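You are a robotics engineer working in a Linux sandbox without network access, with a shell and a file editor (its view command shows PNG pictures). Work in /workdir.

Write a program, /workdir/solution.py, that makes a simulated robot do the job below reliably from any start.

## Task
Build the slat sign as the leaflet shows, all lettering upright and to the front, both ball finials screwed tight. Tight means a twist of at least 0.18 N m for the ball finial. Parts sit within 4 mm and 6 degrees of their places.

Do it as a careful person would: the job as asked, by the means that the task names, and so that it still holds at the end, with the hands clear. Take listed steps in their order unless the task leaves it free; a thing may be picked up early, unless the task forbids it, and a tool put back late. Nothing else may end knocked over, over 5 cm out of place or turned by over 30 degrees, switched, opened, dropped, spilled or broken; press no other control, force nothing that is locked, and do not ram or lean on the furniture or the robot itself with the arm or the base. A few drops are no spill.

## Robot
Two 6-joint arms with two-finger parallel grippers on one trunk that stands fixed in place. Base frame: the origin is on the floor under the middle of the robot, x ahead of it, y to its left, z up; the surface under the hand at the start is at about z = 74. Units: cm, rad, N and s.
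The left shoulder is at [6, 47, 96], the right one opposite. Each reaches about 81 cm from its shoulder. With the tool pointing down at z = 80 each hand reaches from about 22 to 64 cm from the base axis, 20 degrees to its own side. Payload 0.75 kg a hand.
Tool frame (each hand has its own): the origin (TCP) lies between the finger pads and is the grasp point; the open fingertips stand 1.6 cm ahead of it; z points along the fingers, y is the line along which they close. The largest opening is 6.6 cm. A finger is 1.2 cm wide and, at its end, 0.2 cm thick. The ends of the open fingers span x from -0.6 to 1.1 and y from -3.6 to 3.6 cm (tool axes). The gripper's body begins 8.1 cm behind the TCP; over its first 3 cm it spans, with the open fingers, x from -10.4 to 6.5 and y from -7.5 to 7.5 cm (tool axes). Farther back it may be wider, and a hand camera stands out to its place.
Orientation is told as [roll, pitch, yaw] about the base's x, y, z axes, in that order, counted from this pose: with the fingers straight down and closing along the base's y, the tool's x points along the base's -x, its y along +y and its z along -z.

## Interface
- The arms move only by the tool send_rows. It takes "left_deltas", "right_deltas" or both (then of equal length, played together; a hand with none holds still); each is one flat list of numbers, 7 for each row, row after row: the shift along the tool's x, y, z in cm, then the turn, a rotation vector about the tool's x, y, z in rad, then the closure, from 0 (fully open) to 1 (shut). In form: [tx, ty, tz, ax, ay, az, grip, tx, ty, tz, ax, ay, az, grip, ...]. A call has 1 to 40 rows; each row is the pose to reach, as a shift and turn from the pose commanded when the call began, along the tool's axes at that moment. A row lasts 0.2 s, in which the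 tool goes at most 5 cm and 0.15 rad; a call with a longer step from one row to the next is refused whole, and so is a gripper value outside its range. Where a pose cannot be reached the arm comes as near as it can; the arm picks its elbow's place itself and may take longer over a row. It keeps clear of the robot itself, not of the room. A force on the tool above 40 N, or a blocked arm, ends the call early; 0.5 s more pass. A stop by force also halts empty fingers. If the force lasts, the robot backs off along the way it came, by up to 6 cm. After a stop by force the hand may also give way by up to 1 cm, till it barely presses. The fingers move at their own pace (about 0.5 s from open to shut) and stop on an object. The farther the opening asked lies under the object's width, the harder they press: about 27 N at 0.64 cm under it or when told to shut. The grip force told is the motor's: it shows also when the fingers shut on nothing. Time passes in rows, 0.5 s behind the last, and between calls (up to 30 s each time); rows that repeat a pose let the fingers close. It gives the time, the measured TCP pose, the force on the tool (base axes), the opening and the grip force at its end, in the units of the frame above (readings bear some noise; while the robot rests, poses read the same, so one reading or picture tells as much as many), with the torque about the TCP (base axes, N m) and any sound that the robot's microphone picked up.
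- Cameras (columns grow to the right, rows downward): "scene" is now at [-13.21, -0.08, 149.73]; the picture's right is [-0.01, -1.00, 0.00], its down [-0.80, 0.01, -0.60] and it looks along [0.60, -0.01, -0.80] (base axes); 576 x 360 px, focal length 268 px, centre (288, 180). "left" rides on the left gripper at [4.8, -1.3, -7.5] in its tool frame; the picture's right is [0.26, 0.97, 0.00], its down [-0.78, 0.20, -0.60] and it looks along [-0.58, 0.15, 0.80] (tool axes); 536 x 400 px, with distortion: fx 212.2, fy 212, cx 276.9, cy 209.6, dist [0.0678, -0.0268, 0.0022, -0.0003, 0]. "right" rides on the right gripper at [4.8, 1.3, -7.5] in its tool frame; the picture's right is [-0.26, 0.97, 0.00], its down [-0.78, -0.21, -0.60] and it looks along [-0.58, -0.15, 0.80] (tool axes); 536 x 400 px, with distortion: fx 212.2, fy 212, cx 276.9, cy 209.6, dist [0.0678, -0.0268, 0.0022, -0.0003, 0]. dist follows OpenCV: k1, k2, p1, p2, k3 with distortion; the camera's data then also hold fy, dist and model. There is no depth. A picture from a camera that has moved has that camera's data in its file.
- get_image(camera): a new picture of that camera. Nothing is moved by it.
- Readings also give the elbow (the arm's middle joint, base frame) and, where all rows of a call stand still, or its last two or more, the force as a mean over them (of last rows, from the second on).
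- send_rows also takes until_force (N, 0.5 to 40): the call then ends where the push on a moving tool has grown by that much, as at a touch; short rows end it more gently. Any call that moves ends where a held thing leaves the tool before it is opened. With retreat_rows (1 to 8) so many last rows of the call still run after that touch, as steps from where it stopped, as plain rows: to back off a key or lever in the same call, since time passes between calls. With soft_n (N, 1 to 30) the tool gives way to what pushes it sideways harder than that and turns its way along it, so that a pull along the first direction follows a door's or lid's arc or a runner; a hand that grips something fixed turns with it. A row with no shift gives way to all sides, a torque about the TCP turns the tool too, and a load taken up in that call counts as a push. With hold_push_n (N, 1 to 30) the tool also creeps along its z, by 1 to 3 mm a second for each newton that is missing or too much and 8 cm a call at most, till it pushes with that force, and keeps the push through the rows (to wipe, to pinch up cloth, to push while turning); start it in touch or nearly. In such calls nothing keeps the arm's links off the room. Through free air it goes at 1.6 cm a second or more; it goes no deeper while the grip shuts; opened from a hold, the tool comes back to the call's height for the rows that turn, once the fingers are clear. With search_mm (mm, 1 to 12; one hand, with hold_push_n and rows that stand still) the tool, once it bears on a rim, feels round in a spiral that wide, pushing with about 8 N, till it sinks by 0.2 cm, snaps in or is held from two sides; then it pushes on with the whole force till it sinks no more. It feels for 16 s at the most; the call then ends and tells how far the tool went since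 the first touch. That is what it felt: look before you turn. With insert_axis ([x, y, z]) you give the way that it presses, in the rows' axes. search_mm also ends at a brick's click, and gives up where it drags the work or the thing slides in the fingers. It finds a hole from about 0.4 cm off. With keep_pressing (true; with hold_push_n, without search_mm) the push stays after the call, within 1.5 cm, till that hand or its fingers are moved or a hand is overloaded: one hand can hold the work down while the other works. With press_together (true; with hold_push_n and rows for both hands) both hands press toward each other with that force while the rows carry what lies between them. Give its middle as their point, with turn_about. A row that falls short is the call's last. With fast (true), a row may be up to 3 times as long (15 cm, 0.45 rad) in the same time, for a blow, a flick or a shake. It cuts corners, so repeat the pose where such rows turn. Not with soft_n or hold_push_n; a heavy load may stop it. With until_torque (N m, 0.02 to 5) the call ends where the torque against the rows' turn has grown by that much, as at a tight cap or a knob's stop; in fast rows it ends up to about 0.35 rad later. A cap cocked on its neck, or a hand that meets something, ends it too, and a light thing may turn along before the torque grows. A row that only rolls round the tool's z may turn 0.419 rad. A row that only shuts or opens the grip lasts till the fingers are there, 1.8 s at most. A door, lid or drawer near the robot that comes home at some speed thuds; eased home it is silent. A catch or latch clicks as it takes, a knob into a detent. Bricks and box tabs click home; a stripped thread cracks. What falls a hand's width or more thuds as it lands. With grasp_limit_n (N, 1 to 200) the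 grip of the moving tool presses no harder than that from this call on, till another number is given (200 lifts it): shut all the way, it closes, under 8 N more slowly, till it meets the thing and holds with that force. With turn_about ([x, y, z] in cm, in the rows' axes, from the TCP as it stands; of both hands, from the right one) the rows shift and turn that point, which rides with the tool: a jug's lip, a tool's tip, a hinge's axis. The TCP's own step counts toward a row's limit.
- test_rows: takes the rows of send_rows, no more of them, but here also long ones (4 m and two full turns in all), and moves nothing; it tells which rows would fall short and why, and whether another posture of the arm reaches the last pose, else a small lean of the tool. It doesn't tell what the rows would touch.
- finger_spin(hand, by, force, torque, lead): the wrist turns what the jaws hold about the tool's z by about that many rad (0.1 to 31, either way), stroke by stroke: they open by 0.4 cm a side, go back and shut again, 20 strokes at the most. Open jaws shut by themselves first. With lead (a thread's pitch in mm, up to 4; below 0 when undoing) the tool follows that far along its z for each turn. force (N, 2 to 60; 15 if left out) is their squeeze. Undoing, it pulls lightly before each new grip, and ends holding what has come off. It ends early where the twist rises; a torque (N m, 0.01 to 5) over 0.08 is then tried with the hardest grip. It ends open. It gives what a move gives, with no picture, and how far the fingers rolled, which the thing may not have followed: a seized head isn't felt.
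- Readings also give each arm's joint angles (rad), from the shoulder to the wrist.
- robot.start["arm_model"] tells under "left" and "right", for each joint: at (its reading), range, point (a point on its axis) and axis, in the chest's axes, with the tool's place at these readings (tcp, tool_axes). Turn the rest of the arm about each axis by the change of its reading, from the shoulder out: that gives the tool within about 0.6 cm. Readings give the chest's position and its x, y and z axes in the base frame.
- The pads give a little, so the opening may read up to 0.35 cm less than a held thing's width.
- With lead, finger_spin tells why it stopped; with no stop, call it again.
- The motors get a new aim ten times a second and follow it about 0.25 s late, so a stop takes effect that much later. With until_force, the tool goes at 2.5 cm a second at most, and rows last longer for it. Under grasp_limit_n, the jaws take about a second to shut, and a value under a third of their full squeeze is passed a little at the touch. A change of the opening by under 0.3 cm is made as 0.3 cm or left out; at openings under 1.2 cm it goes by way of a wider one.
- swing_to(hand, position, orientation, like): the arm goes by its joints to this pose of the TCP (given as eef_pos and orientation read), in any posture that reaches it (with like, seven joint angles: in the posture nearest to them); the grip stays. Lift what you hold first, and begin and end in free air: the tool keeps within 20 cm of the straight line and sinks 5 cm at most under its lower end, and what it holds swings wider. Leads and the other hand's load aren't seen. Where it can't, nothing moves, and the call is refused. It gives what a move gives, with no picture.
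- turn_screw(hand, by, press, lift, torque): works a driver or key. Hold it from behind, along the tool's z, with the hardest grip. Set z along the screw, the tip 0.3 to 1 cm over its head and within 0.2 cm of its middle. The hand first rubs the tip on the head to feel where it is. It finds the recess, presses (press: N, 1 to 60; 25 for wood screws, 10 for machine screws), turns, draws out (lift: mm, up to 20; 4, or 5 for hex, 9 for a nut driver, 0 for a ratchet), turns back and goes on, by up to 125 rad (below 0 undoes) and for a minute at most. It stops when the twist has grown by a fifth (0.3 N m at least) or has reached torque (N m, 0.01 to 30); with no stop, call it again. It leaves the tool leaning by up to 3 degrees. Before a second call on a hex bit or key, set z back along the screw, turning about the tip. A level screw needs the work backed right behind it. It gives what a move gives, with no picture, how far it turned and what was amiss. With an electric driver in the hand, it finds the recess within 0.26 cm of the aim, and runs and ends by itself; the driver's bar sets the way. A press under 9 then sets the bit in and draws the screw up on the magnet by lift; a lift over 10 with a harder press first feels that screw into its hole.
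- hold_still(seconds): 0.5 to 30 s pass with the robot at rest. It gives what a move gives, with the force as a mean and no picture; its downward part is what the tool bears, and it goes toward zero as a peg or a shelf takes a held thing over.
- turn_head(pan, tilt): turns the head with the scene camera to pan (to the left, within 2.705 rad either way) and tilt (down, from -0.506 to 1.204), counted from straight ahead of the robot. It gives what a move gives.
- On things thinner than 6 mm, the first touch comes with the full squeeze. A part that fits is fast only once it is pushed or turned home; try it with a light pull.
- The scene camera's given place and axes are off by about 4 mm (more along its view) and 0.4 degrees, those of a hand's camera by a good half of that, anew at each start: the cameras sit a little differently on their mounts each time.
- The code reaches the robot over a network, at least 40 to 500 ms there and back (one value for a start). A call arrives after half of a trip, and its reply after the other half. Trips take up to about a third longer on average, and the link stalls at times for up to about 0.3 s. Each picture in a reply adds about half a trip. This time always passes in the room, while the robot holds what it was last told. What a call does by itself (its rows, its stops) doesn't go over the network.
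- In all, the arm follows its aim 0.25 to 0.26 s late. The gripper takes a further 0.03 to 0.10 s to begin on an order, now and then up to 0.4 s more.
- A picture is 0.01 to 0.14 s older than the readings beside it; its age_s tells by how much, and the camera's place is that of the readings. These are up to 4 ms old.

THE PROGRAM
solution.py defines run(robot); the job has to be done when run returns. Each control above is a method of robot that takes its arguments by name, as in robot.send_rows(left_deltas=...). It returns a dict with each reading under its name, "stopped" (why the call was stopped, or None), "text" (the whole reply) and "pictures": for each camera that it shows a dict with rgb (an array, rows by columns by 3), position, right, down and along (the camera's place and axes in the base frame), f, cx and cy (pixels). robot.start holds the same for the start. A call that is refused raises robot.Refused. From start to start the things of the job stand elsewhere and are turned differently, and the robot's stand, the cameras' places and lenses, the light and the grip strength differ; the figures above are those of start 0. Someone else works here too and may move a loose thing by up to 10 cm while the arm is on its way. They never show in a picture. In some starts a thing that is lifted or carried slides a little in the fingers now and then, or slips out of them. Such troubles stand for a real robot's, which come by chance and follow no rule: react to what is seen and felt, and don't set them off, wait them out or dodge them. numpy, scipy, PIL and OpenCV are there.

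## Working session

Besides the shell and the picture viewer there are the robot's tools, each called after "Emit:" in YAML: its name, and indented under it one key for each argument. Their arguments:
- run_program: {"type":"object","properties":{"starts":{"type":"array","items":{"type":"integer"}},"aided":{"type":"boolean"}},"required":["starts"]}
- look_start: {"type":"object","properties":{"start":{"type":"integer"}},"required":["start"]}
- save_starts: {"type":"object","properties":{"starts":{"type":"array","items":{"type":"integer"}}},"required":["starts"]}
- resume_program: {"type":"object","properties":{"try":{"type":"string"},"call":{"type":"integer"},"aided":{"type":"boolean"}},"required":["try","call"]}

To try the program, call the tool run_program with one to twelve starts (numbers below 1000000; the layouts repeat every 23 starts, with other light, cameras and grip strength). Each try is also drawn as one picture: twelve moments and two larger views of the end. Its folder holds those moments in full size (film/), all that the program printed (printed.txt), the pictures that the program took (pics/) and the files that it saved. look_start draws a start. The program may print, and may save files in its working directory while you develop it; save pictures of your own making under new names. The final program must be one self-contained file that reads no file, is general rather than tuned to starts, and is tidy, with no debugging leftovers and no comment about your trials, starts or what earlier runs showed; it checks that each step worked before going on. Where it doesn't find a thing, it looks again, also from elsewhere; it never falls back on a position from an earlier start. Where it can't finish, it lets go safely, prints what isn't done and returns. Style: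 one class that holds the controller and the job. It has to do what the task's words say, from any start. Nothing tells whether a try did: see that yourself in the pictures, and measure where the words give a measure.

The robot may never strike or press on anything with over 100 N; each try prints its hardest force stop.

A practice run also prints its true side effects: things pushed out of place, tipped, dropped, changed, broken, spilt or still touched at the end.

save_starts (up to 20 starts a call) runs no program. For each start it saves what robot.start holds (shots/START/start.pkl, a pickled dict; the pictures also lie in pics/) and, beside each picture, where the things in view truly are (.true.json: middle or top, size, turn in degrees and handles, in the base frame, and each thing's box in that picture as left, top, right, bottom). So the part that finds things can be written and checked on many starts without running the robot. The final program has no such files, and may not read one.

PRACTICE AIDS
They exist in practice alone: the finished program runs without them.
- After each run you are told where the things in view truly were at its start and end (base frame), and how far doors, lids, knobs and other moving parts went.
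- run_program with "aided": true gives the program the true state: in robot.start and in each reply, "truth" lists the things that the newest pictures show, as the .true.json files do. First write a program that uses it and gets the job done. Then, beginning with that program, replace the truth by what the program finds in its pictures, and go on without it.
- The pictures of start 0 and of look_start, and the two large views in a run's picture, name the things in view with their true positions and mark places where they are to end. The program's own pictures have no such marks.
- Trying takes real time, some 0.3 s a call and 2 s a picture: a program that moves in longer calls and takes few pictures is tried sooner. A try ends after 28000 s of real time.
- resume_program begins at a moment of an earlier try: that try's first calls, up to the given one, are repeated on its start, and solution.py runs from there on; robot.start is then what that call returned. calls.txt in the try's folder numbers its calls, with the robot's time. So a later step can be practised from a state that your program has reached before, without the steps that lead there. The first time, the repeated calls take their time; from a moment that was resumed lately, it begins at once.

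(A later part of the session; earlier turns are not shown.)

```bash
cd /workdir; wc -l src/*; cat src/00_head.py src/10_geo.py src/20_shapes.py src/25_holds.py
```

```text
    73 src/00_head.py
   137 src/10_geo.py
   200 src/20_shapes.py
    64 src/25_holds.py
   242 src/30_vision.py
   198 src/40_frames.py
   268 src/45_look.py
   234 src/50_move.py
    89 src/55_find.py
   179 src/57_handle.py
   116 src/60_haul.py
   380 src/70_job.py
  2180 total
"""Builds the slat sign with two arms.

Parts, arms and cameras are frames in one tree, with one joint Gaussian over their errors. Each
picture corrects it by laying the edges of the parts' known shapes on the edges that show. Moves
are planned in joint space against the same shapes. Units are cm, rad, N and s.
"""
import heapq
import itertools
from types import SimpleNamespace

import cv2
import numpy as np
from scipy.ndimage import distance_transform_edt, map_coordinates
from scipy.optimize import linear_sum_assignment
from scipy.spatial import ConvexHull
from scipy.spatial.transform import Rotation

X, Y, Z = np.eye(3)
DEG = np.pi / 180
TABLE = 74.0

# The arms.
JOINTS = [0, 1, 3, 4, 5, 6]
UPPER_ARM, FOREARM, HAND = np.array([5.95, 0, 30.0]), 30.0, 19.97
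LOWEST = np.array([-2.0, -1.7, 0.33, -2.4, 0.22, -2.95])
HIGHEST = np.array([2.0, 1.19, 2.95, 2.4, 2.1, 2.95])
MASSES = np.array([0.79, 0.32, 0.41, 0.115, 0.6])
GIVE = np.array([3, 3, 3, 12, 15, 30]) * 1e-3
STICKING = np.array([5.5, 12, 9, 2, 3, 6]) * 1e-3
WOBBLE = np.array([0.1] * 3 + [0.004] * 3)
SLIP = np.array([0.15, 0.05, 0.15, 0.02, 0.03, 0.008])
SLIDE = np.array([1.3, 0, 1.3, 0, 0.2, 0])
NUDGE = np.array([0.3, 0.3, 0, 0, 0, 0.02])
LEVERS = np.array([45, 45, 35, 18, 20, 10])
OPEN = 6.6
FAR = 10.0
DOWN = np.diag([-1.0, 1.0, -1.0])
TIP = np.array([0.25, 0, 1.6])
LOOKOUTS = (33, 20, 99, 0, 0), (31, 10, 94, -75, 5), (44, 12, 100, -35, 25)

# The kit, and its order in the leaflet: slats from the bottom up, stars from left to right.
SLATS = ("green", "blue", "white", "yellow", "red")
STARS = ("red", "white", "blue")
FOOT_HEIGHT, POST_X, POST_HEIGHT, TENON, STUD = 3.6, 8.9, 18.7, 2.5, 2.4
BALL, STROKE, TIGHT, AMPLE_TWIST = 2.3 * Z, 5.6, 0.18, 0.26
SLAT_HEIGHT, SPACER_HEIGHT, RAIL_HEIGHT, STAR_PITCH = 2.9, 0.8, 1.4, 4.8

# Where both arms reach the top of the sign from above: the foot's x, y and yaw.
SITE = np.array([30.0, 0.0, -92 * DEG])
CHART_CORNER, CHART_CELL = np.array([21, -27, 0]), np.array([1.5, 1.5, 7.5 * DEG])
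HAULS = np.r_[np.outer([3, 1.5], np.exp(2j * np.pi * np.arange(12) / 12)).ravel(), 0]
PIN_PRESS = 8.0

# Colours, as ranges of (brightness, red over green, blue over green), in logs against the table's.
TINTS = {
    "brown": ((-1.3, 0.0, -0.16), (-0.3, 0.28, 0.1)),
    "wood": ((-1.2, -0.05, -0.45), (0.1, 0.25, -0.075)),
    "post": ((-1.4, 0.02, -0.6), (-0.17, 0.3, -0.11)),
    "dark": ((-4, -0.5, -0.35), (-0.62, 0.25, 0.5)),
    "black": ((-4, -0.7, -0.4), (-0.25, 0.3, 0.7)),
    "white": ((-0.6, -0.4, 0.05), (1.5, -0.04, 0.34)),
    "red": ((-2.2, 0.33, -0.4), (0.1, 3, 0.5)),
    "green": ((-2.2, -3, -0.45), (0.1, -0.22, 0.15)),
    "blue": ((-2.2, -2, 0.33), (0.2, 0, 3)),
    "yellow": ((-1.4, -0.15, -3), (0.4, 0.22, -0.36)),
}


def require(condition, trouble):
    if not condition:
        raise RuntimeError(trouble)


# ---------------------------------------------------------------------------------------------
# Poses and kinematics. Most of these functions take stacks of their arguments, too.

def unit(v):
    v = np.asarray(v, float)
    return v / np.maximum(np.linalg.norm(v, axis=-1, keepdims=True), 1e-12)


def length(v):
    return np.linalg.norm(v, axis=-1)


def wrap(angle, period=2 * np.pi):
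    return (angle + period / 2) % period - period / 2


def rot(vector):
    """The matrix of a rotation vector."""
    vector = np.asarray(vector, float)
    matrices = Rotation.from_rotvec(vector.reshape(-1, 3)).as_matrix()
    return matrices.reshape(vector.shape + (3,))


def pose(place=(0, 0, 0), axes=np.eye(3)):
    out = np.zeros(np.broadcast_shapes(np.shape(place)[:-1], np.shape(axes)[:-2]) + (4, 4))
    out[..., :3, :3], out[..., :3, 3], out[..., 3, 3] = axes, place, 1
    return out


def shift(x=0.0, y=0.0, z=0.0):
    return pose(np.stack(np.broadcast_arrays(x, y, z), -1))


def turn(axis, angle):
    return pose(axes=rot(np.multiply.outer(angle, axis)))


def upright(x, y, z, yaw):
    return shift(x, y, z) @ turn(Z, yaw)


def leaning(heading, lean, spin=0.0):
    """A tool that points down, leans toward a heading and is spun about its own axis."""
    return turn(Z, heading) @ turn(Y, -np.asarray(lean)) @ pose(axes=DOWN) @ turn(Z, spin)


def inv(t):
    back = np.swapaxes(t[..., :3, :3], -1, -2)
    return pose(-(back @ t[..., :3, 3:])[..., 0], back)


def apply(t, points):
    return np.asarray(points, float) @ np.swapaxes(t[..., :3, :3], -1, -2) + (
        t[..., None, :3, 3] if t.ndim > 2 else t[:3, 3])


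def twist(t):
    """The shift and the rotation vector of a pose."""
    vectors = Rotation.from_matrix(t[..., :3, :3].reshape(-1, 3, 3)).as_rotvec()
    return np.concatenate([t[..., :3, 3], vectors.reshape(t.shape[:-2] + (3,))], -1)


def untwist(v):
    v = np.asarray(v, float)
    return pose(v[..., :3], rot(v[..., 3:]))


def between(a, b, shares):
    """Poses on the straight way from one pose to another."""
    return a @ untwist(np.multiply.outer(shares, twist(inv(a) @ b)))


def screws(t):
    """How the six small motions of a frame look in the base frame."""
    axes = t[:3, :3]
    return np.block([[axes, np.cross(t[:3, 3], axes.T).T], [0 * axes, axes]])


def yaw_of(t):
    return np.arctan2(t[..., 1, 0], t[..., 0, 0])


def grid(*ranges):
    """All combinations of these values, as one flat array for each range."""
    return [g.ravel() for g in np.meshgrid(*ranges, indexing="ij")]


def joint_axes(side):
    return np.array([-side * Z, Y, Y, -side * Z, Y, -side * Z])


def chain(side, q):
    """The frames of the six joints and of the tool, seen from the shoulder (left: side = 1)."""
    steps = 0 * Z, 0 * Z, UPPER_ARM, FOREARM * Z, 0 * Z, 0 * Z
    frames = [np.eye(4)]
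    for step, axis, angle in zip(steps, joint_axes(side), np.moveaxis(q, -1, 0)):
        frames.append(frames[-1] @ pose(step, rot(np.multiply.outer(angle, axis))))
    return np.stack(frames[1:] + [frames[-1] @ shift(z=HAND)], -3)


def joints_for(side, tool):
    """The joint angles, elbow up, for a tool pose seen from the shoulder."""
    x, y, z = np.moveaxis(tool[..., :3, 3] - HAND * tool[..., :3, 2], -1, 0)
    upper, crank = length(UPPER_ARM), np.arctan2(UPPER_ARM[0], UPPER_ARM[2])
    cosine = (x * x + y * y + z * z - upper ** 2 - FOREARM ** 2) / (2 * upper * FOREARM)
    bend, swing = np.arccos(np.clip(cosine, -1, 1)), np.arctan2(y, x)
    lift = np.arctan2(np.hypot(x, y), z) - np.arctan2(np.sin(bend), upper / FOREARM + np.cos(bend))
    m = inv(turn(Z, swing) @ turn(Y, lift + bend)) @ tool
    return np.stack([-side * swing, lift - crank, bend + crank,
                     -side * np.arctan2(m[..., 1, 2], m[..., 0, 2]),
                     np.arccos(np.clip(m[..., 2, 2], -1, 1)),
                     -side * np.arctan2(m[..., 2, 1], -m[..., 2, 0])], -1)


def leeway(q):
    """How far a posture is from the nearest limit of the range that is used; below 0 beyond it."""
    return np.minimum(q - LOWEST, HIGHEST - q).min(-1)


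def joint_screws(side, frames):
    axes = np.einsum("...jab,jb->...ja", frames[..., :6, :3, :3], joint_axes(side))
    return np.concatenate([np.cross(frames[..., :6, :3, 3], axes), axes], -1)


def sag(side, q):
    """How far the arm's own weight turns each of its soft joints."""
    frames = chain(side, q)
    shoulder, elbow, wrist, tool = (frames[..., j, :3, 3] for j in (1, 2, 3, 6))
    middles = np.stack([0.3 * shoulder + 0.7 * elbow, 0.6 * elbow + 0.4 * wrist,
                        0.15 * elbow + 0.85 * wrist, 0.7 * wrist + 0.3 * tool,
                        0.53 * wrist + 0.47 * tool - frames[..., 6, :3, 0]], -2)
    weights = np.outer(MASSES, -9.81 * Z) + 0 * middles
    loads = np.concatenate([weights, np.cross(middles, weights)], -1)
    carried = np.triu(np.ones((6, 6)))[:, 1:] @ loads
    return GIVE * (joint_screws(side, frames) * carried).sum(-1) / 100


# ---------------------------------------------------------------------------------------------
# Shapes: convex solids that hide and block, balls that fill them, and points on their edges.

def box(low, high):
    return np.array(list(itertools.product(*zip(low, high))), float)


def slab(x, y, low, high):
    """The corners of a box with these half widths."""
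    return box((-x, -y, low), (x, y, high))


def edge(a, b, face, other=None, dark=(0, 0, 0), smooth=False, margin=0.12):
    """Points on an edge between two faces.

    `dark` points to its darker side, if that is known. A smooth edge shows only as an outline.
    """
    a, b = np.array(a, float), np.array(b, float)
    span = max(length(b - a) - 2 * margin, length(b - a) / 3)
    count = max(1, round(span / 0.25))
    rows = np.zeros((count, 6, 3))
    rows[:, 0] = (a + b) / 2 + np.outer((np.arange(count) + 0.5) / count - 0.5, unit(b - a) * span)
    rows[:, 1:] = (unit(b - a), unit(face), unit(face if other is None else other), dark,
                   (span / count, smooth, 0))
    return rows


def lifted(outline, level, axis=2):
    return np.roll(np.c_[outline, np.full(len(outline), level)], axis + 1, 1)


def prism_edges(outline, low, high, axis=2, ends=(-1, 1)):
    """The edges of a counter-clockwise outline that is drawn out along an axis."""
    levels = {-1: lifted(outline, low, axis), 1: lifted(outline, high, axis)}
    along = np.eye(3)[axis]
    sides = np.roll(levels[1], -1, 0) - levels[1]
    normals = np.cross(sides, along)
    out = []
    for i, normal in enumerate(normals):
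        if np.cross(normals[i - 1], normal)[axis] > 0:
            out.append(edge(levels[-1][i], levels[1][i], normals[i - 1], normal))
        out += [edge(levels[end][i], levels[end][i] + sides[i], normal, end * along) for end in ends]
    return out


def slab_edges(x, y, low, high, ends=(-1, 1)):
    return prism_edges([(-x, -y), (x, -y), (x, y), (-x, y)], low, high, ends=ends)


def ring(radius, sides, start=0.5):
    angles = (np.arange(sides) + start) * 2 * np.pi / sides
    return np.c_[np.cos(angles), np.sin(angles)] * radius


def hole_edges(x, level, width, sides=4):
    rim = lifted(ring(width / 2 / np.cos(np.pi / sides), sides), 0)
    middle = np.array([x, 0, level])
    return [edge(middle + a, middle + b, Z, dark=-unit(a + b), margin=0.12 * (sides == 4))
            for a, b in zip(rim, np.roll(rim, -1, 0))]


def lathe(profile, sides=8):
    return np.concatenate([lifted(ring(radius, sides), level) for radius, level in profile])


def lathe_edges(profile, sides=24):
    """The outlines of a round thing, given by (radius, height) from the bottom up."""
    rims = lathe(profile, sides).reshape(-1, sides, 3)
    sideways = np.roll(rims, -1, 1) - rims
    faces = [np.tile(-Z, (sides, 1)), *np.cross(sideways[:-1], np.diff(rims, axis=0)),
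             np.tile(Z, (sides, 1))]
    out = []
    for k, i in np.ndindex(len(rims), sides):
        point, above = rims[k, i], faces[k + 1]
        out.append(edge(point, point + sideways[k, i], faces[k][i], above[i], smooth=True, margin=0))
        if k + 1 < len(rims):
            out.append(edge(point, rims[k + 1, i], above[i - 1], above[i], smooth=True, margin=0))
    return out


def balls_in(points):
    """Balls (middle and radius) that fill the box round these points."""
    low, size = points.min(0), np.ptp(points, axis=0)
    counts = np.ceil(size / max(size.min(), 0.9) - 0.25).astype(int).clip(1)
    cells = np.array(list(np.ndindex(*counts))) + 0.5
    return np.c_[low + cells * size / counts, np.full(len(cells), 0.58 * (size / counts).max())]


def planes_of(points):
    planes = ConvexHull(points).equations
    return planes[np.unique(planes.round(4), axis=0, return_index=True)[1]]


def shape(solids, edges=(), balls=None, bevel=0.0):
    points, edges = np.concatenate(solids), np.concatenate([np.zeros((0, 6, 3)), *edges])
    edges[:, 5, 2] = bevel * (1 - (edges[:, 2] * edges[:, 3]).sum(1)).clip(max=1)
    middle = (points.min(0) + points.max(0)) / 2
    planes = [planes_of(s) for s in solids]
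    return SimpleNamespace(
        planes=np.concatenate(planes), counts=[len(p) for p in planes], points=points,
        middle=middle, radius=length(points - middle).max(), edges=edges,
        balls=np.concatenate([balls_in(s) for s in solids]) if balls is None else np.array(balls))


def foot_shape():
    label = [edge((-6.8, -4.33, z), (6.8, -4.33, z), -Y, dark=(z - 2) * Z) for z in (0.57, 3.05)]
    holes = [e for x in (-POST_X, POST_X) for e in hole_edges(x, FOOT_HEIGHT, 1.6)]
    size = 11.5, 4.28, 0, FOOT_HEIGHT
    return shape([slab(*size)], slab_edges(*size) + holes + label, bevel=0.05)


def post_shape():
    """Its origin lies where the tenon begins; the groove faces along x."""
    outline = [(-1.2, -1.2), (1.2, -1.2), (1.2, -0.45), (0.4, -0.45), (0.4, 0.45), (1.2, 0.45),
               (1.2, 1.2), (-1.2, 1.2)]
    tenon, stud = (0.77, 0.77, -TENON, 0), [(0.25, POST_HEIGHT), (0.25, POST_HEIGHT + STUD)]
    solids = [slab(1.2, 1.2, 0, POST_HEIGHT), slab(*tenon), lathe(stud, 4)]
    return shape(solids, prism_edges(outline, 0, POST_HEIGHT) + slab_edges(*tenon, ends=(-1,))
                 + lathe_edges(stud, 12))


def block_shape(x, y, height):
    return shape([slab(x, y, 0, height)], slab_edges(x, y, 0, height))


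def strip_shape(height, bevel):
    """The edges at its ends count threefold, as they alone show where it is lengthwise."""
    edges = slab_edges(8.4, 0.4, 0, height)
    return shape([slab(8.4, 0.4, 0, height)], edges + 2 * [e for e in edges if len(e) < 20], bevel=bevel)


def rail_shape():
    holes = [e for x in (-STAR_PITCH, 0, STAR_PITCH) for e in hole_edges(x, RAIL_HEIGHT, 0.88)]
    holes += [e for x in (-POST_X, POST_X) for e in hole_edges(x, RAIL_HEIGHT, 0.8, 10)]
    size = 10.6, 1.2, 0, RAIL_HEIGHT
    return shape([slab(*size)], slab_edges(*size) + holes, bevel=0.02)


def finial_shape():
    neck, ball = [(0.87, 0), (0.87, 1.0)], [(0.9, 1.0), (1.39, 1.65), (1.39, 2.55), (0.77, 3.2)]
    return shape([lathe(neck), lathe(ball)], lathe_edges(neck) + lathe_edges(ball),
                 balls=[(0, 0, 0.85, 0.85), (0, 0, 2, 1.4)])


def star_shape():
    """Its origin lies at the top of the hole that its peg stands in."""
    outline = ring(np.tile([[2.2], [1.1]], (5, 1)), 10, start=0) + (1.9, 0)
    rays = [outline[[i - 1, i, i + 1, (i + 5) % 10]] for i in range(0, 10, 2)]
    peg = 0.4, 0.4, -1.1, 0.9
    solids = [np.r_[lifted(ray, -0.4, 1), lifted(ray, 0.4, 1)] for ray in rays] + [slab(*peg)]
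    return shape(solids, prism_edges(outline, -0.4, 0.4, axis=1) + slab_edges(*peg, ends=(-1,)),
                 balls=balls_in(slab(2, 0.4, -1.1, 4.1)), bevel=0.04)


def rack_shape(rails, height):
    bars = [box((x - 0.45, -9.6, 0), (x + 0.45, 9.6, height)) for x in (-rails, rails)]
    return shape(bars + [slab(rails + 0.45, 9.8, 0, 0.45)])


def leaflet_shape():
    lean = turn(X, -30 * DEG)
    rim = apply(lean, lifted([(0, -21.5), (30.7, -21.5), (30.7, 21.5), (0, 21.5)], 0, axis=1))
    edges = [edge(a, b, -lean[:3, 1], dark=unit((a + b) / 2 - rim.mean(0)))
             for a, b in zip(rim, np.roll(rim, -1, 0))]
    return shape([np.r_[rim, rim + 0.5 * Y]], edges)


def surroundings_shape(left):
    """The space kept clear over the other kits and their leaflets; one kit begins this far left."""
    return shape([box((38, left, 70), (100, 120, 80)), box((74, 33, 70), (100, 120, 106)),
                  box((20, -120, 70), (100, -57, 81)), box((55, -120, 70), (100, -62, 106))], balls=[])


def finger_shape(side):
    """One finger in the tool's axes, with its pad's tip at y = 0."""
    flip = np.array([1, side, 1])
    tip = np.array([(-0.23, 0.03, 1.6), (0.73, 0.03, 1.6), (0.73, 0.19, 1.6), (-0.23, 0.19, 1.6),
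                    (-2.27, 0.58, -4), (1.43, 1.85, -2), (2.0, 0.4, -2), (-1.5, 1.85, -2),
                    (-2.3, 2.3, -4.6)]) * flip
    root = np.array([(x, y, z) for y in (0.3, 2.4) for x, z in
                     [(1.7, -2), (2.9, -3.2), (3, -4.6), (2.3, -7.6), (-2.7, -7.6), (-2.5, -4.6)]])
    pad, outer = flip * (0, -1, -0.1), flip * (0, 1, 0.46)
    edges = [edge(tip[0], tip[4], pad, (-1, 0, 0.36), X, smooth=True),
             edge(tip[2], tip[5], (1, 0, 0.2), outer, side * -Y, smooth=True),
             edge(tip[0], tip[1], pad, Z, -Z, smooth=True)]
    balls = np.array([(0, 0.15, 1.4, 0.2), (0.55, 0.15, 1.4, 0.2), (-0.15, 0.3, 0.9, 0.33),
                      (0.55, 0.3, 0.9, 0.33), (-0.3, 0.52, 0.2, 0.45), (0.6, 0.52, 0.2, 0.45),
                      (-0.5, 0.8, -0.7, 0.6), (0.65, 0.8, -0.7, 0.6), (-0.8, 1.15, -2, 0.85),
                      (1, 1.15, -2, 0.85), (-1.3, 1.4, -4, 1.15), (1.8, 1.4, -4, 1.2),
                      (-1.4, 1.4, -6.3, 1.3), (1.3, 1.4, -6.3, 1.3)]) * (1, side, 1, 1)
    return shape([tip, root * flip], edges, balls)


def hand_shape(side):
    """The gripper's body with its cameras."""
    return shape([box((-3, -7.5, -10.2), (1.7, 7.5, -7.6)), box((-3.8, -3, -21), (2.2, 3, -10)),
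                  box((-10.4, -2.5, -14.2), (-4, 0, -9.8)), box((-10.4, 0, -14.2), (-4, 2.5, -9.8)),
                  box((3.6, -1.6 - 1.3 * side, -10), (6.6, 1.6 - 1.3 * side, -7.1))])



def holds_of(width, opening, lift, xs, zs, sides, leans, tilts=0, pads=TIP, base=np.eye(4),
             lengthwise=False):
    """Ways to take a part, each as three tool poses in its frame that lead up to the grasp.

    A point between the pads ends at (x, z) over a base, and the hand leans about the line along
    which they close. It comes from above, or lengthwise. It may also be tilted across that line
    for the take; the part then turns with the pads.
    """
    x, z, yaw, lean, tilt = grid(xs, zs, np.arange(sides) * 2 * np.pi / sides,
                                 np.multiply(leans, DEG), np.multiply(tilts, DEG))
    places, backs = base @ turn(Z, yaw) @ shift(x, 0, z), shift(z=[4.5, 2, 0])
    hands = (leaning(0, lean) @ inv(pose(pads)))[:, None]
    ways = hands @ inv(backs) if lengthwise else backs @ hands
    return SimpleNamespace(
        width=width + 0 * x, opening=opening + 0 * x, lift=lift + 0 * x, yaw=yaw, lean=lean,
        held=places[:, None] @ ways, taken=(places @ turn(X, tilt))[:, None] @ ways,
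        cost=0.5 * np.abs(x - np.mean(xs)) + 4 * np.abs(lean) + 30 * np.abs(tilt))


def post_holds():
    """A post is held from beside, by two faces or by two corners."""
    holds = holds_of(2.4, 5.4, 4, 0.7, [6, 8, 10, 12], 8, range(40, 91, 5), lengthwise=True)
    corners = np.abs(np.sin(2 * holds.yaw))
    holds.width *= 1 + 0.41 * corners
    holds.cost += corners * (30 - 19 * holds.lean)
    return holds


def some(holds, which):
    return SimpleNamespace(**{name: values[which] for name, values in vars(holds).items()})


def stances(form, turns):
    """The poses in which a shape, turned in these ways, rests on the middle of a floor."""
    points = apply(turns, form.points)
    low, high = points.min(1), points.max(1)
    return pose(-(low + high * (1, 1, 0)) * (0.5, 0.5, 1)) @ turns


def hauled(place, hole, step):
    """Where the foot (x, y, yaw) gets to when a hole is drawn by a short step, given as x + iy.

    The far end trails. Pushing it ahead is less sure, which the second result puts a price on.
    """
    along = hole * np.exp(1j * place[..., 2])
    swing = np.angle(POST_X + 11.5 + step / along)
    middle = place[..., 0] + 1j * place[..., 1] + step + POST_X * along * (1 - np.exp(1j * swing))
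    return (np.stack([middle.real, middle.imag, place[..., 2] + swing], -1),
            np.minimum((step / along).real, 0) ** 2 / 4)


def unrest(places):
    """What it costs to leave the foot at these places."""
    off = np.concatenate([places[..., :2] - SITE[:2], wrap(places[..., 2:] - SITE[2])], -1)
    return length(off / (1.5, 0.7, 3.5 * DEG)) ** 2


def charted(table, places):
    """Reads a table over the foot's places."""
    cells = (places - CHART_CORNER) / CHART_CELL
    cells[..., 2] %= table.shape[2] - 1
    return map_coordinates(table, np.moveaxis(cells, -1, 0), order=1, cval=500)
```

```bash
cd /workdir; cat src/30_vision.py src/40_frames.py
```

```text
# ---------------------------------------------------------------------------------------------
# Pictures.

def view_of(picture, camera):
    """A picture with its camera. In `light`, blur leaves an edge between dark and bright in its place."""
    rgb = np.asarray(picture["rgb"], np.float32)
    return SimpleNamespace(
        camera=camera, rgb=rgb, image=cv2.GaussianBlur(rgb, (0, 0), 0.6), oriented=None, tints=None,
        light=cv2.GaussianBlur((rgb / 100) ** 1.65, (0, 0), 0.6),
        size=np.array(rgb.shape[1::-1]), dist=np.array(picture.get("dist", np.zeros(5)), float),
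        focal=np.array([picture["f"], picture.get("fy", picture["f"])]),
        centre=np.array([picture["cx"], picture["cy"]]) - 0.5)


def camera_pose(picture):
    axes = np.array([picture["right"], picture["down"], picture["along"]]).T
    return pose(picture["position"], Rotation.from_matrix(axes).as_matrix())


def project(view, points, camera=None):
    """The pixels of points in the base frame, and which of them lie in the picture."""
    local = apply(inv(view.camera.world if camera is None else camera), points)
    x, y = np.moveaxis(local[..., :2] / np.maximum(local[..., 2:], 1e-3), -1, 0)
    k1, k2, p1, p2, k3 = view.dist
    ahead = (local[..., 2] > 1) & (x * x + y * y < 2.8)
    r = np.minimum(x * x + y * y, 2.8)
    gain = 1 + r * (k1 + r * (k2 + r * k3))
    bent = np.stack([x * gain + 2 * p1 * x * y + p2 * (r + 2 * x * x),
                     y * gain + 2 * p2 * x * y + p1 * (r + 2 * y * y)], -1)
    pixels = np.clip(bent * view.focal + view.centre, -3000, 3000)
    return pixels, ahead & (pixels > 3).all(-1) & (pixels < view.size - 4).all(-1)


def sample(image, pixels):
    table = np.asarray(pixels, np.float32).reshape(len(pixels), -1, 2)
    values = cv2.remap(image, table, None, cv2.INTER_LINEAR, borderMode=cv2.BORDER_REPLICATE)
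    return values.reshape(pixels.shape[:-1] + image.shape[2:])


def hidden(eye, points, nodes):
    """Which points lie behind a solid of these nodes."""
    out = np.zeros(len(points), bool)
    for node in nodes:
        back = inv(node.world)
        start, form = apply(back, eye), node.shape
        rays = apply(back, points) - start
        share = np.clip(rays @ (form.middle - start) / (rays * rays).sum(1), 0, 1)
        near = ~out & (length(start + share[:, None] * rays - form.middle) < form.radius)
        if near.any():
            rate = rays[near] @ form.planes[:, :3].T
            gap = form.planes[:, :3] @ start + form.planes[:, 3] + 0.01
            cross = -gap / np.where(np.abs(rate) < 1e-9, 1e-9, rate)
            firsts = np.cumsum([0] + form.counts[:-1])
            enter = np.maximum.reduceat(np.where(rate <= -1e-9, cross, 0), firsts, 1)
            leave = np.minimum.reduceat(np.where(rate > -1e-9, cross, 9), firsts, 1)
            reach = 1 - 0.03 / length(rays[near])[:, None]
            out[near] = ((enter > 0) & (enter < np.minimum(leave, reach))).any(1)
    return out


def marks_of(view, nodes, blockers):
    """The edge points of these nodes that should show in a view."""
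    edges = np.concatenate([node.shape.edges for node in nodes])
    owner = np.repeat(np.arange(len(nodes)), [len(node.shape.edges) for node in nodes])
    worlds = np.array([node.world for node in nodes])[owner]
    turned = np.einsum("nab,nkb->nka", worlds[:, :3, :3], edges[:, :5])
    points, eye = turned[:, 0] + worlds[:, :3, 3], view.camera.world[:3, 3]
    facing = np.einsum("na,nfa->nf", unit(eye - points), turned[:, 2:4])
    smooth = edges[:, 5, 1] > 0
    pixels, shown = project(view, points)
    shown &= np.where(smooth, facing.prod(1) < 0, facing.max(1) > 0.03)
    shown[shown] = ~hidden(eye, points[shown], blockers)
    along, darker = (project(view, points + 0.01 * turned[:, k])[0] - pixels for k in (1, 4))
    normals = unit(along) @ np.array([[0.0, 1], [-1, 0]])
    weights = np.minimum(1, length(along) * 100 * edges[:, 5, 0] / 3)
    weights *= np.where(smooth, 1, np.clip(np.abs(facing).min(1) / 0.2, 0.15, 1))
    totals = np.bincount(owner, weights * shown, len(nodes))
    variances = (0.6 ** 2 + (0.025 * view.focal[0] / length(points - eye)) ** 2) * (1 + totals / 60)[owner]
    local = edges[:, 0] - edges[:, 5, 2:] * edges[np.arange(len(edges)), 2 + np.abs(facing).argmax(1)]
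    return SimpleNamespace(
        nodes=nodes, owner=owner[shown], local=local[shown], normals=normals[shown],
        weights=weights[shown], totals=totals, trust=(weights / variances)[shown],
        dark=np.sign((darker * normals).sum(1).round(6))[shown])


def trace(view, marks):
    """The marks' pixels, and how these follow a small motion given in the base frame."""
    worlds = np.array([node.world for node in marks.nodes])[marks.owner]
    points = np.einsum("nab,nb->na", worlds[:, :3, :3], marks.local) + worlds[:, :3, 3]
    pixels = project(view, points + 0.01 * np.array([0 * X, X, Y, Z])[:, None])[0]
    slope = np.moveaxis(pixels[1:] - pixels[0], 0, -1) * 100
    return pixels[0], np.concatenate([slope, np.cross(points[:, None], slope)], -1)


def edges_near(view, pixels, marks, radius):
    """How far along each mark's normal the likeliest edge lies, and its strength from 0 to 1."""
    steps = np.arange(-radius - 1, radius + 1.01, 0.5)
    line = pixels[:, None] + steps[:, None] * marks.normals[:, None]
    aside = marks.normals[:, None, ::-1] * (1, -1)
    profile = sum(sample(view.light, line + k * aside) for k in (-1, 0, 1)) / 3
    slope = profile[:, 2:] - profile[:, :-2]
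    size = length(slope) * (slope.sum(2) * marks.dark[:, None] <= 0)
    mid, before, after = size[:, 1:-1], size[:, :-2], size[:, 2:]
    contrast = 60 * mid / (profile[:, 2:-2].mean(2) + 0.02) ** 0.7
    merit = np.where((mid >= before) & (mid > after), contrast / (contrast + 12), 0)
    best = (merit * np.exp(-0.7 * (steps[2:-2] / radius) ** 2)).argmax(1)
    pick = np.arange(len(best)), best
    bend = np.minimum(before[pick] + after[pick] - 2 * mid[pick], -1e-6)
    offsets = steps[2:-2][best] + 0.25 * np.clip((before[pick] - after[pick]) / bend, -1, 1)
    return offsets, np.clip((contrast[pick] - 2.5) / 7, 0, 1) * (merit[pick] > 0)


def oriented(view, blur):
    """Edge strength across each of 12 directions, spread by this many pixels."""
    if view.oriented is None:
        gx, gy = (cv2.Sobel(view.image, cv2.CV_32F, *d, scale=1 / 8) for d in ((1, 0), (0, 1)))
        gain = 1 / (view.image.mean(2) / 100 + 0.1)
        xx, xy, yy = ((a * b).sum(2) * gain for a, b in ((gx, gx), (gx, gy), (gy, gy)))
        across = [np.maximum(c * c * xx + 2 * c * s * xy + s * s * yy, 0)
                  for c, s in ring(1, 24, start=0)[:12].astype(np.float32)]
        view.oriented = [a / (a + 60) * (a / (xx + yy + 1e-3)) ** 6 for a in across]
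    width = 2 * int(5 * blur) + 1
    return [np.pad(cv2.GaussianBlur(m, (0, 0), blur) - 0.5 * cv2.blur(m, (width, width)), 1)
            for m in view.oriented]


def best_mixes(view, pixels, normals, modes, keep=4):
    """The likeliest mixes of the ways in which marks may be displaced, each of variance 1.

    The search begins on a coarse grid and narrows round its best points.
    """
    sizes = np.sqrt((modes ** 2).sum(1).mean(0)) + 1e-6
    bins = np.rint(np.arctan2(normals[:, 1], normals[:, 0]) * 12 / np.pi).astype(int) % 12
    step = 1.5
    while np.prod(2 * np.rint(3.3 * sizes / step) + 1) > 150000:
        step *= 1.5
    shifts = step * np.stack(grid(*(np.arange(-n, n + 1) for n in np.rint(3.3 * sizes / step))), 1)
    while True:
        shifts = shifts[length(shifts / sizes) < 4]
        mixes, maps = np.float32(shifts / sizes), oriented(view, 0.55 * step)
        scores = np.zeros(len(mixes))
        for pixel, mode, k in zip(np.float32(pixels + 1.5), np.float32(modes), bins):
            u, v = (mode @ mixes.T + pixel[:, None]).astype(int)
            scores += maps[k][v.clip(0, view.size[1] + 1), u.clip(0, view.size[0] + 1)]
        scores = scores / len(pixels) - 0.003 / step * length(mixes) ** 2
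        peaks, least = [], scores.max() - 0.4 * abs(scores.max())
        while len(peaks) < (keep if step < 2 else 25) and scores.max() >= least:
            peaks.append(shifts[scores.argmax()])
            scores[length(shifts - peaks[-1]) < 2.1 * step] = -np.inf
        if step < 2:
            return np.array(peaks) / sizes
        step /= 1.5
        around = np.stack(grid(*([-1, 0, 1] if size > step / 5 else [0] for size in sizes)), 1)
        shifts = (np.array(peaks)[:, None] + step * around).reshape(-1, len(sizes))


def likeness(tints, colour):
    """How well tints match a colour, from 0 to 1."""
    margins = np.minimum(tints - TINTS[colour][0], TINTS[colour][1] - tints) / (0.3, 0.08, 0.08)
    return np.clip(margins + 0.5, 0, 1).prod(-1)


def spots(colour, weight, xs, ys, zs):
    """Places on a thing that have a colour (its own if None), or with a weight below 0 have not."""
    points = np.stack(grid(xs, ys, zs), 1)
    return [(point, colour, weight / len(points)) for point in points]


def probes_of(part, stance):
    """The coloured spots by which a part shows in a stance; for a fallen one they follow its shape."""
    if stance[2, 2] > 0.99:
        return [(apply(stance, point), colour, weight) for point, colour, weight in part.probes]
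    steps = 0.6 * np.arange(-24, 25)
    points = np.stack(grid(steps, steps, apply(stance, part.shape.middle)[2]), 1)
    depths = gaps(points, [SimpleNamespace(shape=part.shape, world=stance)])
    return [(point, part.probes[0][1], weight / chosen.sum())
            for chosen, weight in ((depths < -0.1, 1), (np.abs(depths - 1.3) < 0.3, -0.8))
            for point in points[chosen]]


def likely_places(view, probes, middle, reach, yaws, keep):
    """The (match, x, y, yaw) at which the coloured spots of a thing on the table match a view best.

    A spot may be allowed several colours; each of them then counts up to its even share.
    """
    cell = 0.4
    pad = int(max(length(point[:2]) for point, _, _ in probes) / cell) + 2
    xs, ys = (m + cell * np.arange(-n - pad, n + pad + 1)
              for m, n in zip(middle, (np.array(reach) / cell).astype(int)))
    rows, columns = len(xs) - 2 * pad, len(ys) - 2 * pad
    levels = {}
    for height in {point[2] for point, _, _ in probes}:
        pixels, shown = project(view, np.stack(grid(xs, ys, TABLE + height), 1))
        tints = sample(view.tints, pixels.reshape(len(xs), len(ys), 2))
        levels[height] = np.where(shown.reshape(len(xs), -1, 1), tints, 9)
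    total, most = np.zeros((len(yaws), rows, columns), np.float32), 0
    for colour in sorted({colour for _, colours, _ in probes for colour in colours}):
        own = [probe for probe in probes if colour in probe[1]]
        maps = {z: np.float32(likeness(levels[z], colour)) for z in {point[2] for point, _, _ in own}}
        share = sum(max(weight, 0) / len(colours) for _, colours, weight in own)
        for sums, axes in zip(total, rot(np.outer(yaws, Z))):
            score = np.zeros_like(sums)
            for point, _, weight in own:
                i, j = np.rint(axes @ point / cell)[:2].astype(int) + pad
                score += weight * maps[point[2]][i:i + rows, j:j + columns]
            sums += np.minimum(score, share)
        most += share
    best, out = total.max(0) / most, []
    for _ in range(keep):
        i, j = np.unravel_index(best.argmax(), best.shape)
        out.append((best[i, j], xs[i + pad], ys[j + pad], yaws[total[:, i, j].argmax()]))
        best[max(i - 4, 0):i + 5, max(j - 4, 0):j + 5] = -1
    return out


def gaps(points, nodes):
    """About how far each point is from the nearest solid of these nodes; below 0 inside."""
    flat = points.reshape(-1, 3).astype(np.float32)
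    out = np.full(len(flat), FAR, np.float32)
    for node in nodes:
        form, back = node.shape, inv(node.world).astype(np.float32)
        near = length(flat - apply(node.world, form.middle).astype(np.float32)) < form.radius + FAR
        if near.any():
            planes = form.planes.astype(np.float32) @ back
            heights = planes[:, :3] @ flat[near].T + planes[:, 3:]
            solids = np.split(heights, np.cumsum(form.counts[:-1]))
            out[near] = np.minimum(out[near], np.min([s.max(0) for s in solids], 0))
    return out.reshape(points.shape[:-1])


def lineage(node):
    return [node] + lineage(node.parent) if node else []


def among(node, nodes):
    return any(node is other for other in nodes)


def index(node, nodes):
    return [node is other for other in nodes].index(True)


# ---------------------------------------------------------------------------------------------

class SignBuilder:
    """The controller and the job."""

    def __init__(self, robot):
        self.robot = robot
        self.nodes, self.cov = [], np.zeros((0, 0))
        self.random = np.random.default_rng(0)
        self.head = self.add("head")
        self.scene = self.add("scene", sigma=[0.4, 0.4, 0.6] + [0.007] * 3, parent=self.head)
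        self.arms = self.left, self.right = self.add_arm("left", 1), self.add_arm("right", -1)
        self.left.other, self.right.other = self.right, self.left
        self.add_room()
        self.add_kit()
        self.add_holds()
        self.built, self.part = [], self.foot
        self.read(robot.start)

    # ----------------------------------------------------------------------------- the frames

    def add(self, name, rest=np.eye(4), sigma=0, parent=None, form=None, **extra):
        """A new frame. It lies within about `sigma` of `rest`, as seen from its parent."""
        node = SimpleNamespace(**{"name": name, "shape": form, "known": True, "probes": [],
                                  "colour": None, "arm": None, "stances": np.eye(4)[None], **extra})
        node.slot = np.arange(6) + len(self.cov)
        self.cov = np.pad(self.cov, (0, 6))
        self.nodes.append(node)
        self.put(node, rest, sigma, parent)
        return node

    def add_arm(self, name, side):
        arm = SimpleNamespace(
            name=name, side=side, q=np.zeros(6), offsets=np.zeros(6), aim=None, closure=0.0,
            width=OPEN, hold=None, held=None, lens=None, drag=np.c_[np.zeros(6), STICKING],
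            drag_cov=np.tile(np.diag([3e-3, 2e-3]) ** 2, (6, 1, 1)))
        shoulder = self.robot.start["arm_model"][name]["point"][1] + 96 * Z
        arm.base = self.add("base", pose(shoulder), [0.45] * 3 + [0.002] * 3)
        arm.joints = self.add("joints", sigma=np.array([1.5, 1.5, 2, 4, 3, 3]) * DEG,
                              parent=arm.base, arm=arm)
        arm.hand = self.add("hand", sigma=WOBBLE, parent=arm.joints, form=hand_shape(side))
        arm.mount = self.add("mount", sigma=[0.28] * 3 + [0.005] * 3, parent=arm.hand)
        arm.camera = self.add(name, parent=arm.mount)
        arm.grasp = self.add("grasp", parent=arm.hand)
        arm.fingers = [self.add("finger", parent=arm.hand, form=finger_shape(s)) for s in (1, -1)]
        arm.links = [self.add("upper arm", form=shape([box((-3, -4, -4), (7, 4, 33))])),
                     self.add("forearm", form=shape([slab(3, 3.2, -3, 33)]))]
        arm.body = [arm.hand, *arm.fingers, *arm.links]
        return arm

    def add_room(self):
        self.table = self.add("table", form=shape([box((10, -150, 60), (150, 150, TABLE))], balls=[]))
        self.add("platform", form=shape([box((-40, -60, 60), (18.5, 60, 83.6)),
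                                         box((-8, 37, 80), (17, 57, 100)),
                                         box((-8, -57, 80), (17, -37, 100))], balls=[]))
        self.surroundings = self.add("other kits", form=surroundings_shape(34))

    def add_kit(self):
        def loose(name, form, probes=()):
            return self.add(name, turn(Z, -np.pi / 2), form=form, probes=list(probes), known=False)

        def stocked(name, form, probes, holder, places, colour=None):
            return [self.add(name, place, [0.06, 0.04, 0.03, 0.015, 0.004, 0.005], holder, form,
                             probes=probes, colour=colour) for place in places]

        span = np.linspace(-1, 1, 9)
        self.foot = loose("foot", foot_shape(), (
            spots("brown", 1, 10.5 * span, [-3, 0, 3], 3.6)
            + spots("dark", 0.4, [-POST_X, POST_X], 0, 3.6)
            + spots("brown", -0.5, 9 * span, [-6, 6], 3.6)
            + spots("brown", -0.3, [-13, 13], [-2, 2], 3.6)))
        self.label_seen = False
        self.rail = loose("cross rail", rail_shape(), (
            spots("wood", 1, [-10, -7.4, -6.3, -3, -1.8, 1.8, 3, 6.3, 7.4, 10], [-0.6, 0.6], 1.4)
            + spots("dark", 0.6, [-POST_X, -STAR_PITCH, 0, STAR_PITCH, POST_X], 0, 1.4)
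            + spots("dark", -0.6, [-6.8, -2.4, 2.4, 6.8], 0, 1.4)
            + spots("wood", -0.8, 9 * span, [-3.2, 3.2], 1.4)
            + spots("wood", -0.2, [-12.2, 12.2], 0, 1.4)))
        self.post_rack = loose("post rack", block_shape(7, 3, 3.2))
        self.posts = stocked(
            "post", post_shape(), spots("post", 1, [-0.7, 0.7], 0, [0, 2, 9, 16, 18.3])
            + spots("post", -0.5, [-2.8, 2.8], 0, [2, 16]) + spots("post", -0.5, 0, 0, [-4, 21.5]),
            self.post_rack, [upright(-4, 0, 3.2, 0), upright(4, 0, 3.2, np.pi)])
        self.slat_rack = loose("slat rack", rack_shape(6.4, 1.3))
        self.slats = stocked(
            "slat", strip_shape(SLAT_HEIGHT, 0.04), spots(None, 1, 7.8 * span, 0, 2.9)
            + spots(None, -0.4, [-9.6, 9.6], 0, 2.9),
            self.slat_rack, shift(0, 4.0 * np.arange(-2, 3), 0.5), SLATS)
        self.spacer_rack = loose("spacer rack", rack_shape(5, 1.6))
        self.spacers = stocked(
            "spacer", strip_shape(SPACER_HEIGHT, 0.05), spots("dark", 1, 7.8 * span, 0, 0.6)
            + spots("dark", -0.8, 7.8 * span[::2], [-1.9, 1.9], 0.6)
            + spots("dark", -0.2, [-9.4, 9.4], 0, 0.6),
            self.spacer_rack, shift(0, 3.9 * np.arange(-2, 3), 1.2), ("black",))
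        self.finials = [loose("finial", finial_shape(), (
            spots("white", 1, [-0.6, 0, 0.6], [-0.6, 0, 0.6], 2.4)
            + spots("white", -0.8, [-2.5, 2.5], [-1, 1], 2.4)
            + spots("white", -0.8, [-1, 1], [-2.5, 2.5], 2.4)
            + spots("red", -1, [-2, 2], [-2, 2], 2.4))) for _ in range(2)]
        self.star_rack = loose("star rack", block_shape(8.5, 2, 1.8))
        self.stars = stocked(
            "star", star_shape(), spots(None, 1, [-0.6, 0, 0.6], -0.4, [1.5, 2.3])
            + spots(None, -0.3, [-3.3, 3.3], -0.4, 1.5),
            self.star_rack, shift(7.0 * np.arange(-1, 2), 0, 1.8), STARS)
        self.leaflet = loose("leaflet", leaflet_shape(), (
            spots("white", 1, 21 * span, 0.6, 1) + spots("white", -1, 20 * span, -1.2, 0)
            + spots("white", -0.5, [-23, 23], 0.6, 1)))
        self.racks = [self.post_rack, self.slat_rack, self.spacer_rack, self.star_rack]
        self.parts = [self.foot, self.rail, *self.posts, *self.slats, *self.spacers,
                      *self.finials, *self.stars]

    def add_holds(self):
        """Gives each part the ways in which it can rest and be taken, also when it lies on a face."""
        def either(*sizes):
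            return np.unique(np.outer([-1, 1], sizes))

        def flat(level, roll):
            return shift(z=level) @ turn(X, roll * DEG) @ shift(z=-0.4)

        leans, offsets = either(0, 5, 10, 15, 20, 27, 30), either(0, 1.5, 3, 3.8, 4.5)
        tilts, rolls = either(*range(0, 16, 3)), turn(X, np.array([0, -90, 90, -45, 45]) * DEG)
        rail = [holds_of(2.4, 4.6, 3, either(0, 1.75, 3.5), 0.45, 2, leans, either(0, 8))]
        spacer = [holds_of(0.8, 2.6, 2.5, offsets, 0.15, 2, leans, tilts[1::2])]
        slat = [holds_of(0.8, 2.6, 4.5, offsets, 1.7, 2, leans, tilts)]
        slat += [holds_of(2.9, 3.9, 4, offsets, 0.25, 2, either(0, 15, 30, 40, 50),
                          base=flat(1.45, roll), lengthwise=True) for roll in (-90, 90)]
        finial = [holds_of(2.8, 4.8, 4, 0, 2.35, 16, range(0, 61, 10), pads=0.1 * X, lengthwise=True)]
        star = [holds_of(0.8, 3, 2.5, 0, 1.3, 2, leans, tilts),
                holds_of(2.55, 3.6, 3, 0, [0.3, 0.45], 2, either(10, 20, 30, 40),
                         base=flat(0.8, 90) @ turn(Z, np.pi / 2), lengthwise=True)]
        for parts, turns, holds in (
                ([self.rail], rolls[:1], rail), (self.spacers, rolls[:1], spacer),
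                (self.slats, rolls, slat), (self.stars, rolls[:2], star),
                (self.finials, turn(X, [0, 73 * DEG]), finial),
                (self.posts, turn(Y, np.pi / 2) @ turn(Z, np.arange(4) * np.pi / 2), [post_holds()])):
            for part in parts:
                part.stances, part.holds = stances(part.shape, turns), holds

    def put(self, node, rest, sigma, parent=None):
        """Gives a frame a new place, and forgets all else about it."""
        node.rest, node.parent = rest, parent
        node.world = (parent.world if parent else np.eye(4)) @ rest
        self.loosen(node, sigma, 0)

    def loosen(self, node, sigma, keep=1.0):
        """Adds doubt about a frame's place, and keeps only a share of the former error."""
        self.cov[node.slot] *= keep
        self.cov[:, node.slot] *= keep
        self.cov[node.slot, node.slot] += np.square(sigma)

    def unsettle(self, node, sigma):
        """Adds doubt that is given along and about the base's axes."""
        self.loosen(node, (np.reshape(sigma, (2, 3)) @ np.abs(node.world[:3, :3])).ravel())

    def hang(self, node, parent, world=None):
        """Hangs a frame on another one, where it is."""
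        world = node.world if world is None else world
        change = np.eye(len(self.cov))
        change[node.slot] = np.linalg.solve(screws(world), self.motion(node) - self.motion(parent))
        self.cov = change @ self.cov @ change.T
        node.parent, node.rest = parent, inv(parent.world) @ world if parent else world
        self.refresh()

    def motion(self, node):
        """How a frame moves, in the base frame, with each of the errors."""
        out = np.zeros((6, len(self.cov)))
        for link in lineage(node):
            out[:, link.slot] = link.screws if link.arm else screws(link.world)
        return out

    def doubt(self, node, seen_from=None):
        """The standard errors of a frame along and about its own axes."""
        rows = np.linalg.solve(screws(node.world), self.motion(node) - self.motion(seen_from))
        return np.sqrt(np.abs(np.diag(rows @ self.cov @ rows.T)))

    def refresh(self, errors=None, commit=False):
        """Works out where all frames lie, with these errors made good."""
        errors = np.zeros(len(self.cov)) if errors is None else errors
        for node, step in zip(self.nodes, untwist(errors.reshape(-1, 6))):
            if node.arm:
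                arm, offsets = node.arm, node.arm.offsets + errors[node.slot]
                frames = arm.base.world @ chain(arm.side, arm.q + offsets)
                node.world, node.screws = frames[6], joint_screws(arm.side, frames).T
                arm.links[0].rest, arm.links[1].rest = frames[1:3]
                arm.offsets = offsets if commit else arm.offsets
            else:
                local = node.rest @ step
                node.world = node.parent.world @ local if node.parent else local
                node.rest = local if commit else node.rest

    def things(self, but=()):
        """All solid frames whose place is known."""
        return [node for node in self.nodes if node.shape and not among(node, but)
                and all(link.known for link in lineage(node))]

    def children(self, node):
        return [other for other in self.nodes if other.parent is node]
```

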